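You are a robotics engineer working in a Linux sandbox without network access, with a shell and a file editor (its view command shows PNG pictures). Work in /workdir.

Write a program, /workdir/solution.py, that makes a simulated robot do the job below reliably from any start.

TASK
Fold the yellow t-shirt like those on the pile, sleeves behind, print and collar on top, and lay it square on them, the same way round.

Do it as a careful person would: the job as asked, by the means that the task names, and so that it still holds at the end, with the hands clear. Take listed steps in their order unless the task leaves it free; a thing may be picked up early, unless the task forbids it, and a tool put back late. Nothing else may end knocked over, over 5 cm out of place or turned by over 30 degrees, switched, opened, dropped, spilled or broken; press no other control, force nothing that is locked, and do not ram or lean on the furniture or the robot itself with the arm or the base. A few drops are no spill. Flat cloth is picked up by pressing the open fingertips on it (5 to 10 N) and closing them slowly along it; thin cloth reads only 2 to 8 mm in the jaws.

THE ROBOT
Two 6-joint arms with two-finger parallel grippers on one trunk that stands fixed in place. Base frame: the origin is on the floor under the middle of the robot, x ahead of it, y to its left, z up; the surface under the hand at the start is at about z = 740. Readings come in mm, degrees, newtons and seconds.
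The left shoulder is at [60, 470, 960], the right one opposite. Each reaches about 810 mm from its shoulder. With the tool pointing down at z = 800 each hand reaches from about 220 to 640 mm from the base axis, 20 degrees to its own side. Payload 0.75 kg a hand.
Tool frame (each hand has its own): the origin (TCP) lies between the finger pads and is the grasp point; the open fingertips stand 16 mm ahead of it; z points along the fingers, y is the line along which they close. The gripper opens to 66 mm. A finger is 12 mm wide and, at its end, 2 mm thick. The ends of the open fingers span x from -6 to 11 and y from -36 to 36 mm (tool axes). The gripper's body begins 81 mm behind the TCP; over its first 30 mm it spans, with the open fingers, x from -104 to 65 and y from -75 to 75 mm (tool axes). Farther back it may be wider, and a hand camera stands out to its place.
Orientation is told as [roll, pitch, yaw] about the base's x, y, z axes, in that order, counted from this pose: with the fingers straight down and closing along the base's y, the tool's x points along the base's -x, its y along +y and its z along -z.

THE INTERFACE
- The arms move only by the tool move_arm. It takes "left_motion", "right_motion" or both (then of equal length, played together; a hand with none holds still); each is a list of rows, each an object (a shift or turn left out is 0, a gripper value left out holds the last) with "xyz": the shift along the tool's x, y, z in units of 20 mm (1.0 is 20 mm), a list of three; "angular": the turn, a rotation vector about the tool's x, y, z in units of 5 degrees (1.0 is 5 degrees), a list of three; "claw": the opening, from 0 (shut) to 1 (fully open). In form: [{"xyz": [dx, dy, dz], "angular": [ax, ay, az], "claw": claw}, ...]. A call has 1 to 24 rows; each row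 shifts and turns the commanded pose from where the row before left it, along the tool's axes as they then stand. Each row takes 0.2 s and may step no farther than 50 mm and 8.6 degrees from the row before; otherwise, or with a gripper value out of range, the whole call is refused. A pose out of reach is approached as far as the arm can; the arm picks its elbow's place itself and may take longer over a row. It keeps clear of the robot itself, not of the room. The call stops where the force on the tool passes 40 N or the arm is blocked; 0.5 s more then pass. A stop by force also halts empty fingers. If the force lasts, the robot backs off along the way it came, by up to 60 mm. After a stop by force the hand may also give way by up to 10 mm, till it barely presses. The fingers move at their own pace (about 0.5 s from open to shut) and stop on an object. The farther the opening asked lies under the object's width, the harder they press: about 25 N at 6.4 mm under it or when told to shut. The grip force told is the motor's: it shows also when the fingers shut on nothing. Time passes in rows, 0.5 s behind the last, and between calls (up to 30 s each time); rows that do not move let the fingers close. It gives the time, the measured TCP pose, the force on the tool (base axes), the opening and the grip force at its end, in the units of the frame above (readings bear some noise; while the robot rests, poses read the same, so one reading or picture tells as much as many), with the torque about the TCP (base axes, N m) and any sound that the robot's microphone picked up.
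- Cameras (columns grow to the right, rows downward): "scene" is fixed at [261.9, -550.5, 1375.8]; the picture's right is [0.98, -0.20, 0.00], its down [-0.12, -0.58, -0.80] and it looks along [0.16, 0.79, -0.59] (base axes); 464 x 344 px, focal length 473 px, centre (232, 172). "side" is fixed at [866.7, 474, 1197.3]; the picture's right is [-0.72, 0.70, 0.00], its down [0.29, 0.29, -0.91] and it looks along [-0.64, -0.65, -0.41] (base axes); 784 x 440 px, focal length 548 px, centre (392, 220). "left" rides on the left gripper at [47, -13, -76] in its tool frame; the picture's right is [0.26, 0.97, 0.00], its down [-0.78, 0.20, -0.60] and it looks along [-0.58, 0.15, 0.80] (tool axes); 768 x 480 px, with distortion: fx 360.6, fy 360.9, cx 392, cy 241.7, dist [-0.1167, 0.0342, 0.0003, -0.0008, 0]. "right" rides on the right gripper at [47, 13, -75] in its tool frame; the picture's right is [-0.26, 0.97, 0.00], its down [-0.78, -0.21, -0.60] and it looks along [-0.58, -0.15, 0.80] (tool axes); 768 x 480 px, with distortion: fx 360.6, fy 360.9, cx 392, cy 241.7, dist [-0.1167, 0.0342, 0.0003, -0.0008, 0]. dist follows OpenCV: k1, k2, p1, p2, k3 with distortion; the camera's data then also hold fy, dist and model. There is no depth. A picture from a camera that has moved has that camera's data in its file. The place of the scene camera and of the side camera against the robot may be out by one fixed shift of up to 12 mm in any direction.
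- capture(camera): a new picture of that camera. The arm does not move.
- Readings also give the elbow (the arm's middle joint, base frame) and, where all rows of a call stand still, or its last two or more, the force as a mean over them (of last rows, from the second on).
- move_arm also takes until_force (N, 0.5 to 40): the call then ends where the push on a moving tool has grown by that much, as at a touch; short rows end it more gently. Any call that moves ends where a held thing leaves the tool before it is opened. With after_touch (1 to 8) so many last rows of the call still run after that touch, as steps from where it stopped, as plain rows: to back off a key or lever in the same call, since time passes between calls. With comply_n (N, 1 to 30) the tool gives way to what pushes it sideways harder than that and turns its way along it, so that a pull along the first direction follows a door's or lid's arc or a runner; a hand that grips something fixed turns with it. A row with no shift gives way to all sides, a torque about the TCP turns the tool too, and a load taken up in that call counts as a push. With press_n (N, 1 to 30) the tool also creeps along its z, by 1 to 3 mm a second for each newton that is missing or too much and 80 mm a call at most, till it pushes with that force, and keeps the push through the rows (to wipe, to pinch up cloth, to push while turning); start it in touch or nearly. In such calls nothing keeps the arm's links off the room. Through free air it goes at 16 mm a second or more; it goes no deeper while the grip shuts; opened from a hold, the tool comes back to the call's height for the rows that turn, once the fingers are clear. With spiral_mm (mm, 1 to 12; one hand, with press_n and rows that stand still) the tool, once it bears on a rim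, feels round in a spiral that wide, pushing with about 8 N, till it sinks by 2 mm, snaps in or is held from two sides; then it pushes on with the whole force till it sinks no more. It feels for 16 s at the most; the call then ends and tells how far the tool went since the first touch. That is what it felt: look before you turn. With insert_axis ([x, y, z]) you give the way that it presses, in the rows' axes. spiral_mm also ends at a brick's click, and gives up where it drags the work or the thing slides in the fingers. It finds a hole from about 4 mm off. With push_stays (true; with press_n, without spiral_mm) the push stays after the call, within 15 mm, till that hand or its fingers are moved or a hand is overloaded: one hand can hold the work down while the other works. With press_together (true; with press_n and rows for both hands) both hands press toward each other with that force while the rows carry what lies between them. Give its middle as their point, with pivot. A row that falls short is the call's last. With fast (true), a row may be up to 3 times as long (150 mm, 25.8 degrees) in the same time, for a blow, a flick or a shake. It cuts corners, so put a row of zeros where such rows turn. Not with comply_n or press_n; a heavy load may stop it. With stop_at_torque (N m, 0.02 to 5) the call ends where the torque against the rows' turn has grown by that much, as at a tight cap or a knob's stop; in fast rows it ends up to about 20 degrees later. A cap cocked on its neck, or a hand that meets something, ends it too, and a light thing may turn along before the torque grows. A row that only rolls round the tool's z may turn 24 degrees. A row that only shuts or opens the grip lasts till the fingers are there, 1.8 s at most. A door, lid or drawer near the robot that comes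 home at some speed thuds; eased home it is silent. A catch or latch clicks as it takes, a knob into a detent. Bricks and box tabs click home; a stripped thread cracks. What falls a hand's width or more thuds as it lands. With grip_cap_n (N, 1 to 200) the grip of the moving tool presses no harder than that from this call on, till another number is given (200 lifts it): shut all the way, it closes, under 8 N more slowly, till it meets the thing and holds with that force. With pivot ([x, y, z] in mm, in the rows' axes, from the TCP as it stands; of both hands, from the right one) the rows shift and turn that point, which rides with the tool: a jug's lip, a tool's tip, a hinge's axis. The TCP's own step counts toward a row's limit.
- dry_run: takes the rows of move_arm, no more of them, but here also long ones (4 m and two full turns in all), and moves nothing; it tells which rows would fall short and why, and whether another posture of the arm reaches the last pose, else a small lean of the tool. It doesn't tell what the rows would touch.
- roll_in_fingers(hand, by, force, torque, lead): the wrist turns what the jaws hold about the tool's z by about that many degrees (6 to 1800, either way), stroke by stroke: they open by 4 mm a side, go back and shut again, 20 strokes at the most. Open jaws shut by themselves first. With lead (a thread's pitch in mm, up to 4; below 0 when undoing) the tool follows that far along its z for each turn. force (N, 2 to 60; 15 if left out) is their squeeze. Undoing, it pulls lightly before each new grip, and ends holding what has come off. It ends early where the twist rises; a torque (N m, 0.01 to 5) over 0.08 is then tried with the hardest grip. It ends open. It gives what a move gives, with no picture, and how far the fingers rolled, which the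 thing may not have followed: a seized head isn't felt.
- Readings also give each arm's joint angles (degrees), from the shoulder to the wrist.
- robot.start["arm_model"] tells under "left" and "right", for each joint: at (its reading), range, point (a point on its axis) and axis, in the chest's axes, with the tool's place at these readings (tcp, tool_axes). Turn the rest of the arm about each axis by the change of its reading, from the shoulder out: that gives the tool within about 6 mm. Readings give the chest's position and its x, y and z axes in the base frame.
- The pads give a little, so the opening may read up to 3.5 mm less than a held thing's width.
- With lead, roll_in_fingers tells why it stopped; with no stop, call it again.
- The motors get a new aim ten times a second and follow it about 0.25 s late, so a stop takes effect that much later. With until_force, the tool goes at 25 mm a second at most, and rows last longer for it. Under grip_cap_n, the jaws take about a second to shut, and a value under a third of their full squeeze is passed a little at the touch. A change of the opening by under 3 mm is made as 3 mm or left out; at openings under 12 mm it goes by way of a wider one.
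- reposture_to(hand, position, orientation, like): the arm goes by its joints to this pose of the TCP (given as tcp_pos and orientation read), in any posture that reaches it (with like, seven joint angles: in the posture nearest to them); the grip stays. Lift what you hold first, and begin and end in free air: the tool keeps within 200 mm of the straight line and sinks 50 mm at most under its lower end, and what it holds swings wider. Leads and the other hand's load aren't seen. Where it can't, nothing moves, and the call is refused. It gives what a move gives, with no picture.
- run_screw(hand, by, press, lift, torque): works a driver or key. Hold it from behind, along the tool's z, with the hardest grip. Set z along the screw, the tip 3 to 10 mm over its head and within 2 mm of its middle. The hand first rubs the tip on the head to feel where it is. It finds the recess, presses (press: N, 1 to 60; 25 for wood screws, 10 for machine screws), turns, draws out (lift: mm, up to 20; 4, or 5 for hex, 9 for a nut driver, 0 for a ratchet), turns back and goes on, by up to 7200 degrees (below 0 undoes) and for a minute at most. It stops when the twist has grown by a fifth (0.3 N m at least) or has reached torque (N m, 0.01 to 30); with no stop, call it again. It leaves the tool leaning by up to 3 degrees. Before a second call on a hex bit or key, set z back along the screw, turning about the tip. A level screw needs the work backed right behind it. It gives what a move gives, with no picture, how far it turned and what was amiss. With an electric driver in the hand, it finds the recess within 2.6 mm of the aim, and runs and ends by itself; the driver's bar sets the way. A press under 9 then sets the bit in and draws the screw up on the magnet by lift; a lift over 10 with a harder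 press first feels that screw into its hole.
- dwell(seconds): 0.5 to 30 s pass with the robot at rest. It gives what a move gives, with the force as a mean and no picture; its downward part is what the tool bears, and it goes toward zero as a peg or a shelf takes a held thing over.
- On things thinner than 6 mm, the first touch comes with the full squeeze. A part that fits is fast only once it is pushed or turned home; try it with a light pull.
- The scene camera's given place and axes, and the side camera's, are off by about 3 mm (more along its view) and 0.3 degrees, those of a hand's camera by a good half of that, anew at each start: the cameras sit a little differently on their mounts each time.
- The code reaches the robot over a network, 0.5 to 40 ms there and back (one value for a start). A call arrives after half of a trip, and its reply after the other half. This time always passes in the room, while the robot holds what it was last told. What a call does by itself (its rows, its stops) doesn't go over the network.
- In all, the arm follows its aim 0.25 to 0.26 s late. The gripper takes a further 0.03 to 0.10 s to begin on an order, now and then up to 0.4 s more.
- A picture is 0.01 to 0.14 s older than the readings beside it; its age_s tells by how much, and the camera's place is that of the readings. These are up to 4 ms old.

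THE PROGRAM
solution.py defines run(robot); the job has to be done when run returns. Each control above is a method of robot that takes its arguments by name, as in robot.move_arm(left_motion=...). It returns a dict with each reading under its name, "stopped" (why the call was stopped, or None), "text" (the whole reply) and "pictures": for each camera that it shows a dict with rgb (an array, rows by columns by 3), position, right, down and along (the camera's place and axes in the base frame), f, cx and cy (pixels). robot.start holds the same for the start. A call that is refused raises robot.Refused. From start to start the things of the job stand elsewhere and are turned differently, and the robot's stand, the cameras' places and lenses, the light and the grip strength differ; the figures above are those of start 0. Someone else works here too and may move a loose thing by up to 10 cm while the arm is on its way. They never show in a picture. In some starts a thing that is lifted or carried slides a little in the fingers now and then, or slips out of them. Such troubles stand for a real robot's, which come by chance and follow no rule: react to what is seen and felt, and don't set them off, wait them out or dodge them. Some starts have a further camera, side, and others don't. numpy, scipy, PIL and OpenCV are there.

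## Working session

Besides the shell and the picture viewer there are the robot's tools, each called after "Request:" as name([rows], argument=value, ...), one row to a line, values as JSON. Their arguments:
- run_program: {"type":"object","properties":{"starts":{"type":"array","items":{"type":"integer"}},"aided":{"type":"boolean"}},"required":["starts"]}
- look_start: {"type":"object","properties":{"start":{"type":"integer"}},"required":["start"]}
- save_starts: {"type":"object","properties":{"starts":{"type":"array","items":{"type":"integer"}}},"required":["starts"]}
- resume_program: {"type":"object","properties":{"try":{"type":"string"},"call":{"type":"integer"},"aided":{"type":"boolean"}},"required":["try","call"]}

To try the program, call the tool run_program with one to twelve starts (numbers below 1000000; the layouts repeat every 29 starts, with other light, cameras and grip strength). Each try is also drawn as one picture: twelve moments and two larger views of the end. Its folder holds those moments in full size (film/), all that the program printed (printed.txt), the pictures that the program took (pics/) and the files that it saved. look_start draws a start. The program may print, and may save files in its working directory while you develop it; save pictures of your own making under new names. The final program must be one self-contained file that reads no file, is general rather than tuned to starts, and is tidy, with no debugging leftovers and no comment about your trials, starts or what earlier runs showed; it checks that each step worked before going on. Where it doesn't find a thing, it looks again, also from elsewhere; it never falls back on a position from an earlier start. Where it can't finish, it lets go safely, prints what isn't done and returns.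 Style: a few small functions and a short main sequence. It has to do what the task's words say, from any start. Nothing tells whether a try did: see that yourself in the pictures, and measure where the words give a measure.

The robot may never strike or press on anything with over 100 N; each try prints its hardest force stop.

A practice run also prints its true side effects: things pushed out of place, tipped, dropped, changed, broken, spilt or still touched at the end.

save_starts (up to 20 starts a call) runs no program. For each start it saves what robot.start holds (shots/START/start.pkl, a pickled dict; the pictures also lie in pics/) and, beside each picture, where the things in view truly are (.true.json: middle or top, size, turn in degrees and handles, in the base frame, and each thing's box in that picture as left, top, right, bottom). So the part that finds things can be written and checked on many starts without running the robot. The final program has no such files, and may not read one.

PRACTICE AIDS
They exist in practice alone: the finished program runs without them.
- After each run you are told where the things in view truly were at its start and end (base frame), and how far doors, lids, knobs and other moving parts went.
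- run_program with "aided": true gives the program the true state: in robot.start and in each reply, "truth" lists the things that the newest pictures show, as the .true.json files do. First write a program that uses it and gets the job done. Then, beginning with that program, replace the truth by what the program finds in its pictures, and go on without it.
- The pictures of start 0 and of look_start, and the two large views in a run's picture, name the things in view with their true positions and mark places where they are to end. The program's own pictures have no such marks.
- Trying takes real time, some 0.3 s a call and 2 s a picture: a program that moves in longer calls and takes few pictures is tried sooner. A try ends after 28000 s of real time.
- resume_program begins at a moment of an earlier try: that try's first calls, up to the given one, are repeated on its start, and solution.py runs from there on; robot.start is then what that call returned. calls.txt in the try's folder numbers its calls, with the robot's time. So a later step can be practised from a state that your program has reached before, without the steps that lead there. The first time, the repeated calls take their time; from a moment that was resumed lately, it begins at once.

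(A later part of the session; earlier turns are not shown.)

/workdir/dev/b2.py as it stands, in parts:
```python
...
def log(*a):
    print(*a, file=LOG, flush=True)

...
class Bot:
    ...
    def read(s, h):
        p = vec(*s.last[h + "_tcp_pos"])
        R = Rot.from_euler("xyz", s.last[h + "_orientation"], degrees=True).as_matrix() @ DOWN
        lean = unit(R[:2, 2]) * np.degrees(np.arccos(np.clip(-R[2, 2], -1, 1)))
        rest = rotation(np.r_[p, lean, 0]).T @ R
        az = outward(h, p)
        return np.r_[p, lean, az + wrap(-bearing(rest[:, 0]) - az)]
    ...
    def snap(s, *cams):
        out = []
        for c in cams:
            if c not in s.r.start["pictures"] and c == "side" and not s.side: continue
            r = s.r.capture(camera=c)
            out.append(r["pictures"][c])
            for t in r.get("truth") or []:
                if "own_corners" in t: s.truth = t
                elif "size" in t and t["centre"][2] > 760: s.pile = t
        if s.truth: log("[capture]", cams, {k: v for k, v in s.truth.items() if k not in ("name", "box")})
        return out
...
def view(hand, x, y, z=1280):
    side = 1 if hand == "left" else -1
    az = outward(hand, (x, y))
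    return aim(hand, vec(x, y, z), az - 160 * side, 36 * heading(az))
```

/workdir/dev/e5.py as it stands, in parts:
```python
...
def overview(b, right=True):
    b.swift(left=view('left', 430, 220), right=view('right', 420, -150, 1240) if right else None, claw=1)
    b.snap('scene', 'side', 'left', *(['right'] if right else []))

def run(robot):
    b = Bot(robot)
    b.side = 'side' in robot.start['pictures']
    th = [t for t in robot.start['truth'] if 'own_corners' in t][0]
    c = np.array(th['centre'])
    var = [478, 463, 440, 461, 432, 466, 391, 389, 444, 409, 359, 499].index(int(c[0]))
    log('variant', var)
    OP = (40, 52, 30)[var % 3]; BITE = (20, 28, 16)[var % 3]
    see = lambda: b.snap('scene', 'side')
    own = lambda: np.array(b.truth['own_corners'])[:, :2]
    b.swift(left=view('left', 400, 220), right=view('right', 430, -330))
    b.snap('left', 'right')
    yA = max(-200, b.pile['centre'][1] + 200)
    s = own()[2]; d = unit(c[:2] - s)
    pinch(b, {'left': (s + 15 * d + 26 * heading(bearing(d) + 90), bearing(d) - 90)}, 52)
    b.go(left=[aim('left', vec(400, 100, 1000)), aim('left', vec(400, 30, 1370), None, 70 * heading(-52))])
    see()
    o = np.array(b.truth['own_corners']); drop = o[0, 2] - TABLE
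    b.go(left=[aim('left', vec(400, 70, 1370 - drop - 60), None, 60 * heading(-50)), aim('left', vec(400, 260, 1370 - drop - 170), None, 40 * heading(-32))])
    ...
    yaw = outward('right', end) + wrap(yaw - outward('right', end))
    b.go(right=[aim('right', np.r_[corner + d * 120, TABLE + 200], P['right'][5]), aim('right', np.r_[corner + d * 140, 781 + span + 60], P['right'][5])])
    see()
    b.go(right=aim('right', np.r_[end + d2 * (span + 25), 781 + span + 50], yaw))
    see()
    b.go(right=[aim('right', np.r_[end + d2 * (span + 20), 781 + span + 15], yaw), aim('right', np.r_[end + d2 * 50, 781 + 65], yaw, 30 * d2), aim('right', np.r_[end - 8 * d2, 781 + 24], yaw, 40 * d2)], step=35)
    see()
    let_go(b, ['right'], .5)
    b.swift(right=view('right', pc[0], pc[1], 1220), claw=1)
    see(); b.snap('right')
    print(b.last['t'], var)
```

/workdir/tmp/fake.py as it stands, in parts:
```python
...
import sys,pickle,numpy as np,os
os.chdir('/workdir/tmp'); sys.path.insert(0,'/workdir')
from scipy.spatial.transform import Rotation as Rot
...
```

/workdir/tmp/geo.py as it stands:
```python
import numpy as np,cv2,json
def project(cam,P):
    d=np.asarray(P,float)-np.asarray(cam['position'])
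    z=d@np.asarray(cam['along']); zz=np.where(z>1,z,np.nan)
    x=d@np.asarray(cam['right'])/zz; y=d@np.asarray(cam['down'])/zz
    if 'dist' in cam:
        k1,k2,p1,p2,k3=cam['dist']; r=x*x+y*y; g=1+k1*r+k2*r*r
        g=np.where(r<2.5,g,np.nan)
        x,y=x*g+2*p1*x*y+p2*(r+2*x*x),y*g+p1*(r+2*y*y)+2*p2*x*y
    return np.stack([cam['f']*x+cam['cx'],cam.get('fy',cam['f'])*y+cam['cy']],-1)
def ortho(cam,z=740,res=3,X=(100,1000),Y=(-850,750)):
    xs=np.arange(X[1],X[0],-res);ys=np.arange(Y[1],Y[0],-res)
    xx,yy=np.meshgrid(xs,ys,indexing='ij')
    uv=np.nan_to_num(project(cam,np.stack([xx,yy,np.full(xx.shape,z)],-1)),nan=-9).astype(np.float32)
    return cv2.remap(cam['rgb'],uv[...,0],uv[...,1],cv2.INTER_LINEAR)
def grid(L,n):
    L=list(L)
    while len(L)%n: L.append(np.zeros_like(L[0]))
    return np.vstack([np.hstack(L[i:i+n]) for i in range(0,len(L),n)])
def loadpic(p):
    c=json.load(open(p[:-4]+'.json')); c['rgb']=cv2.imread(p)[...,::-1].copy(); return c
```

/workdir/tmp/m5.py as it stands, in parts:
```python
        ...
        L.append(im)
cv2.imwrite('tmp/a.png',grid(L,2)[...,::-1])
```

```bash
cd /workdir; python - <<'E'
s=open('dev/e5.py').read()
s=s.replace("    log('variant', var)\n","    log('variant', var)\n    b.pile = max((t for t in robot.start['truth'] if 'size' in t), key=lambda t: t['centre'][2])\n")
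s=s.replace("view('left', 430, 220)","view('left', 450, 300)").replace("view('left', 400, 220)","view('left', 450, 330)").replace("view('right', 430, -330)","view('right', 450, -440)").replace("view('right', 420, -150, 1240)","view('right', 430, -130, 1240)")
s=s.replace("view('right', pc[0], pc[1], 1220)","view('right', pc[0], pc[1] - 70, 1200)")
open('dev/e5.py','w').write(s)
s=open('dev/b2.py').read()
s=s.replace("if s.truth: log(","if not any('own_corners' in t for t in r.get('truth') or []): log('no truth in', c)\n        if s.truth: log(")
s=s.replace("        if s.truth: log(\"[capture]\"","        if s.truth: log(\"[capture]\"")
s=s.replace("        if not any('own_corners'","            if not any('own_corners'")
open('dev/b2.py','w').write(s)
E
cat dev/b2.py dev/e5.py > solution.py; sed -n '/def snap/,/side = False/p' solution.py; python tmp/fake.py 478
```

```text
    def snap(s, *cams):
        out = []
        for c in cams:
            if c not in s.r.start["pictures"] and c == "side" and not s.side: continue
            r = s.r.capture(camera=c)
            out.append(r["pictures"][c])
            for t in r.get("truth") or []:
                if "own_corners" in t: s.truth = t
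                elif "size" in t and t["centre"][2] > 760: s.pile = t
            if not any('own_corners' in t for t in r.get('truth') or []): log('no truth in', c)
        if s.truth: log("[capture]", cams, {k: v for k, v in s.truth.items() if k not in ("name", "box")})
        return out
    side = False
111.8 0
```

Request:
run_program(starts=[18,11,9,21,3,24,7,14,10,6,5,28], aided=true)

```text
start 18: the program ran to its end; ended at 128 s after 113 calls; force stops 0; side effects: none; picture: runs/009_start18/film.png
truly, at the start (base frame, mm): yellow t-shirt middle [478.0, 199.0, 777.0], its own corners (two of the hem, then the upper outer ends) [[461.0, 243.0, 741.0], [489.0, 202.0, 742.0], [435.0, 103.0, 741.0], [448.0, 169.0, 741.0]], the middle of its top edge [465.0, 169.0, 801.0], 16% lying open; folded yellow t-shirt middle [463.0, -450.0, 771.0], turned -117.0 degrees; folded yellow t-shirt middle [473.0, -446.0, 750.0], turned -120.0 degrees
truly, at the end (base frame, mm): yellow t-shirt middle [570.0, -377.0, 775.0], its own corners (two of the hem, then the upper outer ends) [[530.0, -319.0, 742.0], [361.0, -435.0, 783.0], [638.0, -337.0, 745.0], [626.0, -311.0, 762.0]], the middle of its top edge [607.0, -228.0, 742.0], 33% lying open; folded yellow t-shirt middle [463.0, -450.0, 771.0], turned -117.0 degrees; folded yellow t-shirt middle [473.0, -446.0, 750.0], turned -120.0 degrees
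128.0 0

start 11: the program ran to its end; ended at 134 s after 113 calls; force stops 0; side effects: none; picture: runs/009_start11/film.png
truly, at the start (base frame, mm): yellow t-shirt middle [463.0, 129.0, 777.0], its own corners (two of the hem, then the upper outer ends) [[454.0, 175.0, 741.0], [474.0, 129.0, 742.0], [403.0, 41.0, 741.0], [428.0, 105.0, 741.0]], the middle of its top edge [444.0, 101.0, 801.0], 16% lying open; folded yellow t-shirt middle [473.0, -420.0, 771.0], turned -104.0 degrees; folded yellow t-shirt middle [483.0, -421.0, 750.0], turned -107.0 degrees
truly, at the end (base frame, mm): yellow t-shirt middle [565.0, -317.0, 770.0], its own corners (two of the hem, then the upper outer ends) [[509.0, -313.0, 752.0], [425.0, -415.0, 783.0], [647.0, -227.0, 755.0], [568.0, -272.0, 764.0]], the middle of its top edge [575.0, -155.0, 742.0], 36% lying open; folded yellow t-shirt middle [473.0, -420.0, 771.0], turned -104.0 degrees; folded yellow t-shirt middle [483.0, -421.0, 750.0], turned -107.0 degrees
133.7 1

start 9: the program ran to its end; ended at 123 s after 112 calls; force stops 1, the hardest at 40 N; side effects: none; picture: runs/009_start9/film.png
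truly, at the start (base frame, mm): yellow t-shirt middle [440.0, 193.0, 777.0], its own corners (two of the hem, then the upper outer ends) [[429.0, 239.0, 741.0], [452.0, 194.0, 742.0], [385.0, 103.0, 741.0], [407.0, 168.0, 741.0]], the middle of its top edge [423.0, 165.0, 801.0], 16% lying open; folded yellow t-shirt middle [513.0, -432.0, 771.0], turned -110.0 degrees; folded yellow t-shirt middle [523.0, -430.0, 750.0], turned -113.0 degrees
truly, at the end (base frame, mm): yellow t-shirt middle [526.0, 402.0, 726.0], its own corners (two of the hem, then the upper outer ends) [[484.0, 370.0, 745.0], [707.0, 290.0, 742.0], [446.0, 467.0, 676.0], [550.0, 428.0, 551.0]], the middle of its top edge [388.0, 422.0, 714.0], 27% lying open; folded yellow t-shirt middle [513.0, -432.0, 771.0], turned -110.0 degrees; folded yellow t-shirt middle [523.0, -430.0, 750.0], turned -113.0 degrees
122.7 2

start 21: the program ran to its end; ended at 126 s after 110 calls; force stops 0; side effects: none; picture: runs/009_start21/film.png
truly, at the start (base frame, mm): yellow t-shirt middle [461.0, 219.0, 777.0], its own corners (two of the hem, then the upper outer ends) [[458.0, 266.0, 741.0], [472.0, 217.0, 742.0], [389.0, 140.0, 741.0], [422.0, 200.0, 741.0]], the middle of its top edge [438.0, 194.0, 801.0], 16% lying open; folded yellow t-shirt middle [441.0, -382.0, 771.0], turned -103.0 degrees; folded yellow t-shirt middle [451.0, -385.0, 750.0], turned -105.0 degrees
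truly, at the end (base frame, mm): yellow t-shirt middle [548.0, 335.0, 758.0], its own corners (two of the hem, then the upper outer ends) [[639.0, 196.0, 749.0], [705.0, 277.0, 748.0], [467.0, 421.0, 752.0], [656.0, 396.0, 747.0]], the middle of its top edge [404.0, 398.0, 742.0], 33% lying open; folded yellow t-shirt middle [441.0, -382.0, 771.0], turned -103.0 degrees
125.6 3

start 3: the program ran to its end; ended at 125 s after 112 calls; force stops 2, the hardest at 49 N; side effects: none; picture: runs/009_start3/film.png
truly, at the start (base frame, mm): yellow t-shirt middle [432.0, 243.0, 777.0], its own corners (two of the hem, then the upper outer ends) [[409.0, 284.0, 741.0], [443.0, 247.0, 742.0], [403.0, 141.0, 741.0], [406.0, 209.0, 741.0]], the middle of its top edge [423.0, 211.0, 801.0], 16% lying open; folded yellow t-shirt middle [426.0, -431.0, 771.0], turned -68.0 degrees; folded yellow t-shirt middle [434.0, -420.0, 750.0], turned -71.0 degrees
truly, at the end (base frame, mm): yellow t-shirt middle [383.0, 33.0, 747.0], its own corners (two of the hem, then the upper outer ends) [[253.0, -158.0, 766.0], [487.0, -191.0, 742.0], [627.0, 158.0, 741.0], [358.0, 130.0, 757.0]], the middle of its top edge [367.0, 225.0, 749.0], 67% lying open; folded yellow t-shirt middle [425.0, -431.0, 771.0], turned -68.0 degrees; folded yellow t-shirt middle [434.0, -420.0, 750.0], turned -71.0 degrees
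125.0 4

start 24: the program ran to its end; ended at 122 s after 112 calls; force stops 0; side effects: none; picture: runs/009_start24/film.png
truly, at the start (base frame, mm): yellow t-shirt middle [466.0, 291.0, 777.0], its own corners (two of the hem, then the upper outer ends) [[439.0, 329.0, 741.0], [477.0, 296.0, 742.0], [448.0, 187.0, 741.0], [444.0, 255.0, 741.0]], the middle of its top edge [460.0, 258.0, 801.0], 16% lying open; folded yellow t-shirt middle [432.0, -327.0, 771.0], turned -75.0 degrees; folded yellow t-shirt middle [442.0, -314.0, 750.0], turned -77.0 degrees
truly, at the end (base frame, mm): yellow t-shirt middle [453.0, -186.0, 769.0], its own corners (two of the hem, then the upper outer ends) [[365.0, -201.0, 742.0], [341.0, -381.0, 783.0], [532.0, -99.0, 753.0], [480.0, -84.0, 761.0]], the middle of its top edge [478.0, -6.0, 742.0], 38% lying open; folded yellow t-shirt middle [432.0, -327.0, 771.0], turned -75.0 degrees
121.9 5

start 7: the program ran to its end; ended at 132 s after 113 calls; force stops 0; side effects: none; picture: runs/009_start7/film.png
truly, at the start (base frame, mm): yellow t-shirt middle [391.0, 174.0, 777.0], its own corners (two of the hem, then the upper outer ends) [[371.0, 217.0, 741.0], [402.0, 177.0, 742.0], [353.0, 75.0, 741.0], [362.0, 142.0, 741.0]], the middle of its top edge [379.0, 143.0, 801.0], 16% lying open; folded yellow t-shirt middle [431.0, -416.0, 771.0], turned -102.0 degrees; folded yellow t-shirt middle [440.0, -419.0, 750.0], turned -105.0 degrees
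truly, at the end (base frame, mm): yellow t-shirt middle [518.0, -334.0, 779.0], its own corners (two of the hem, then the upper outer ends) [[491.0, -360.0, 789.0], [380.0, -387.0, 787.0], [602.0, -251.0, 755.0], [525.0, -270.0, 774.0]], the middle of its top edge [539.0, -186.0, 742.0], 27% lying open; folded yellow t-shirt middle [431.0, -416.0, 771.0], turned -102.0 degrees
132.3 6

start 14: the program ran to its end; ended at 122 s after 109 calls; force stops 0; side effects: none; picture: runs/009_start14/film.png
truly, at the start (base frame, mm): yellow t-shirt middle [389.0, 265.0, 777.0], its own corners (two of the hem, then the upper outer ends) [[379.0, 311.0, 741.0], [400.0, 265.0, 742.0], [330.0, 177.0, 741.0], [354.0, 240.0, 741.0]], the middle of its top edge [370.0, 237.0, 801.0], 16% lying open; folded yellow t-shirt middle [397.0, -355.0, 771.0], turned -95.0 degrees; folded yellow t-shirt middle [406.0, -357.0, 750.0], turned -97.0 degrees
truly, at the end (base frame, mm): yellow t-shirt middle [425.0, 285.0, 755.0], its own corners (two of the hem, then the upper outer ends) [[366.0, 301.0, 799.0], [383.0, 429.0, 748.0], [503.0, 320.0, 747.0], [393.0, 283.0, 754.0]], the middle of its top edge [435.0, 397.0, 742.0], 23% lying open; folded yellow t-shirt middle [397.0, -355.0, 771.0], turned -95.0 degrees; folded yellow t-shirt middle [406.0, -357.0, 750.0], turned -97.0 degrees
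121.7 7

start 10: the program ran to its end; ended at 131 s after 112 calls; force stops 0; side effects: none; picture: runs/009_start10/film.png
truly, at the start (base frame, mm): yellow t-shirt middle [444.0, 265.0, 777.0], its own corners (two of the hem, then the upper outer ends) [[427.0, 309.0, 741.0], [455.0, 268.0, 742.0], [401.0, 169.0, 741.0], [414.0, 236.0, 741.0]], the middle of its top edge [431.0, 235.0, 801.0], 16% lying open; folded yellow t-shirt middle [405.0, -290.0, 771.0], turned -98.0 degrees; folded yellow t-shirt middle [415.0, -295.0, 750.0], turned -101.0 degrees
truly, at the end (base frame, mm): yellow t-shirt middle [472.0, -206.0, 776.0], its own corners (two of the hem, then the upper outer ends) [[406.0, -355.0, 799.0], [306.0, -279.0, 800.0], [538.0, -126.0, 746.0], [475.0, -168.0, 767.0]], the middle of its top edge [463.0, -53.0, 742.0], 35% lying open; folded yellow t-shirt middle [405.0, -290.0, 771.0], turned -98.0 degrees
131.1 8

start 6: the program ran to its end; ended at 122 s after 112 calls; force stops 0; side effects: none; picture: runs/009_start6/film.png
truly, at the start (base frame, mm): yellow t-shirt middle [409.0, 224.0, 777.0], its own corners (two of the hem, then the upper outer ends) [[385.0, 265.0, 741.0], [420.0, 228.0, 742.0], [381.0, 122.0, 741.0], [384.0, 190.0, 741.0]], the middle of its top edge [400.0, 192.0, 801.0], 16% lying open; folded yellow t-shirt middle [537.0, -403.0, 771.0], turned -74.0 degrees
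truly, at the end (base frame, mm): yellow t-shirt middle [625.0, -421.0, 783.0], its own corners (two of the hem, then the upper outer ends) [[401.0, -374.0, 784.0], [581.0, -503.0, 753.0], [731.0, -395.0, 746.0], [693.0, -391.0, 775.0]], the middle of its top edge [718.0, -305.0, 742.0], 31% lying open; folded yellow t-shirt middle [537.0, -403.0, 771.0], turned -74.0 degrees
121.9 9

start 5: the program ran to its end; ended at 125 s after 112 calls; force stops 0; side effects: none; picture: runs/009_start5/film.png
truly, at the start (base frame, mm): yellow t-shirt middle [359.0, 240.0, 777.0], its own corners (two of the hem, then the upper outer ends) [[345.0, 285.0, 741.0], [370.0, 241.0, 742.0], [308.0, 147.0, 741.0], [326.0, 212.0, 741.0]], the middle of its top edge [343.0, 211.0, 801.0], 16% lying open; folded yellow t-shirt middle [460.0, -322.0, 771.0], turned -79.0 degrees; folded yellow t-shirt middle [471.0, -310.0, 750.0], turned -82.0 degrees
truly, at the end (base frame, mm): yellow t-shirt middle [561.0, 377.0, 758.0], its own corners (two of the hem, then the upper outer ends) [[651.0, 258.0, 756.0], [763.0, 297.0, 742.0], [476.0, 490.0, 739.0], [681.0, 416.0, 750.0]], the middle of its top edge [415.0, 423.0, 742.0], 31% lying open; folded yellow t-shirt middle [460.0, -322.0, 771.0], turned -79.0 degrees
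124.6 10

start 28: the program ran to its end; ended at 129 s after 109 calls; force stops 0; side effects: none; picture: runs/009_start28/film.png
truly, at the start (base frame, mm): yellow t-shirt middle [499.0, 162.0, 777.0], its own corners (two of the hem, then the upper outer ends) [[464.0, 193.0, 741.0], [508.0, 168.0, 742.0], [503.0, 56.0, 741.0], [485.0, 121.0, 741.0]], the middle of its top edge [500.0, 128.0, 801.0], 16% lying open; folded yellow t-shirt middle [549.0, -396.0, 771.0], turned -65.0 degrees; folded yellow t-shirt middle [556.0, -388.0, 750.0], turned -68.0 degrees
truly, at the end (base frame, mm): yellow t-shirt middle [654.0, -384.0, 788.0], its own corners (two of the hem, then the upper outer ends) [[403.0, -355.0, 796.0], [670.0, -459.0, 830.0], [760.0, -346.0, 775.0], [707.0, -356.0, 767.0]], the middle of its top edge [748.0, -294.0, 742.0], 22% lying open; folded yellow t-shirt middle [548.0, -396.0, 771.0], turned -65.0 degrees
128.8 11
```

```bash
cd /workdir; cat > tmp/st.py <<'E'
# usage: st.py run cam idx,idx.. starts...   ortho views, one row a start
import sys,glob; sys.path.insert(0,'/workdir/tmp')
from geo import *
run,cam,idx=sys.argv[1],sys.argv[2],[int(i) for i in sys.argv[3].split(',')]
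L=[];res=2
for s in sys.argv[4:]:
    F=sorted(glob.glob(f'runs/{run}_start{s}/pics/*{cam}.png'))
    for i in idx:
        if i>=len(F): L.append(np.zeros_like(L[0])); continue
        im=ortho(loadpic(F[i]),z=744,res=res,X=(170,770),Y=(-250,500)).copy()
        for x in range(200,800,100):
            for y in range(-200,500,100): cv2.circle(im,((500-y)//res,(770-x)//res),1,(0,255,0) if y else (255,0,0),-1)
        cv2.putText(im,f'{s}:{F[i][-12:-4]}',(3,12),0,.4,(0,255,255)); L.append(im)
cv2.imwrite('tmp/a.png',grid(L,len(idx))[...,::-1])
E
python tmp/st.py 009 left 2,3,4,5,6 18 11 9 21 3 24
```

```text
(no output)
```

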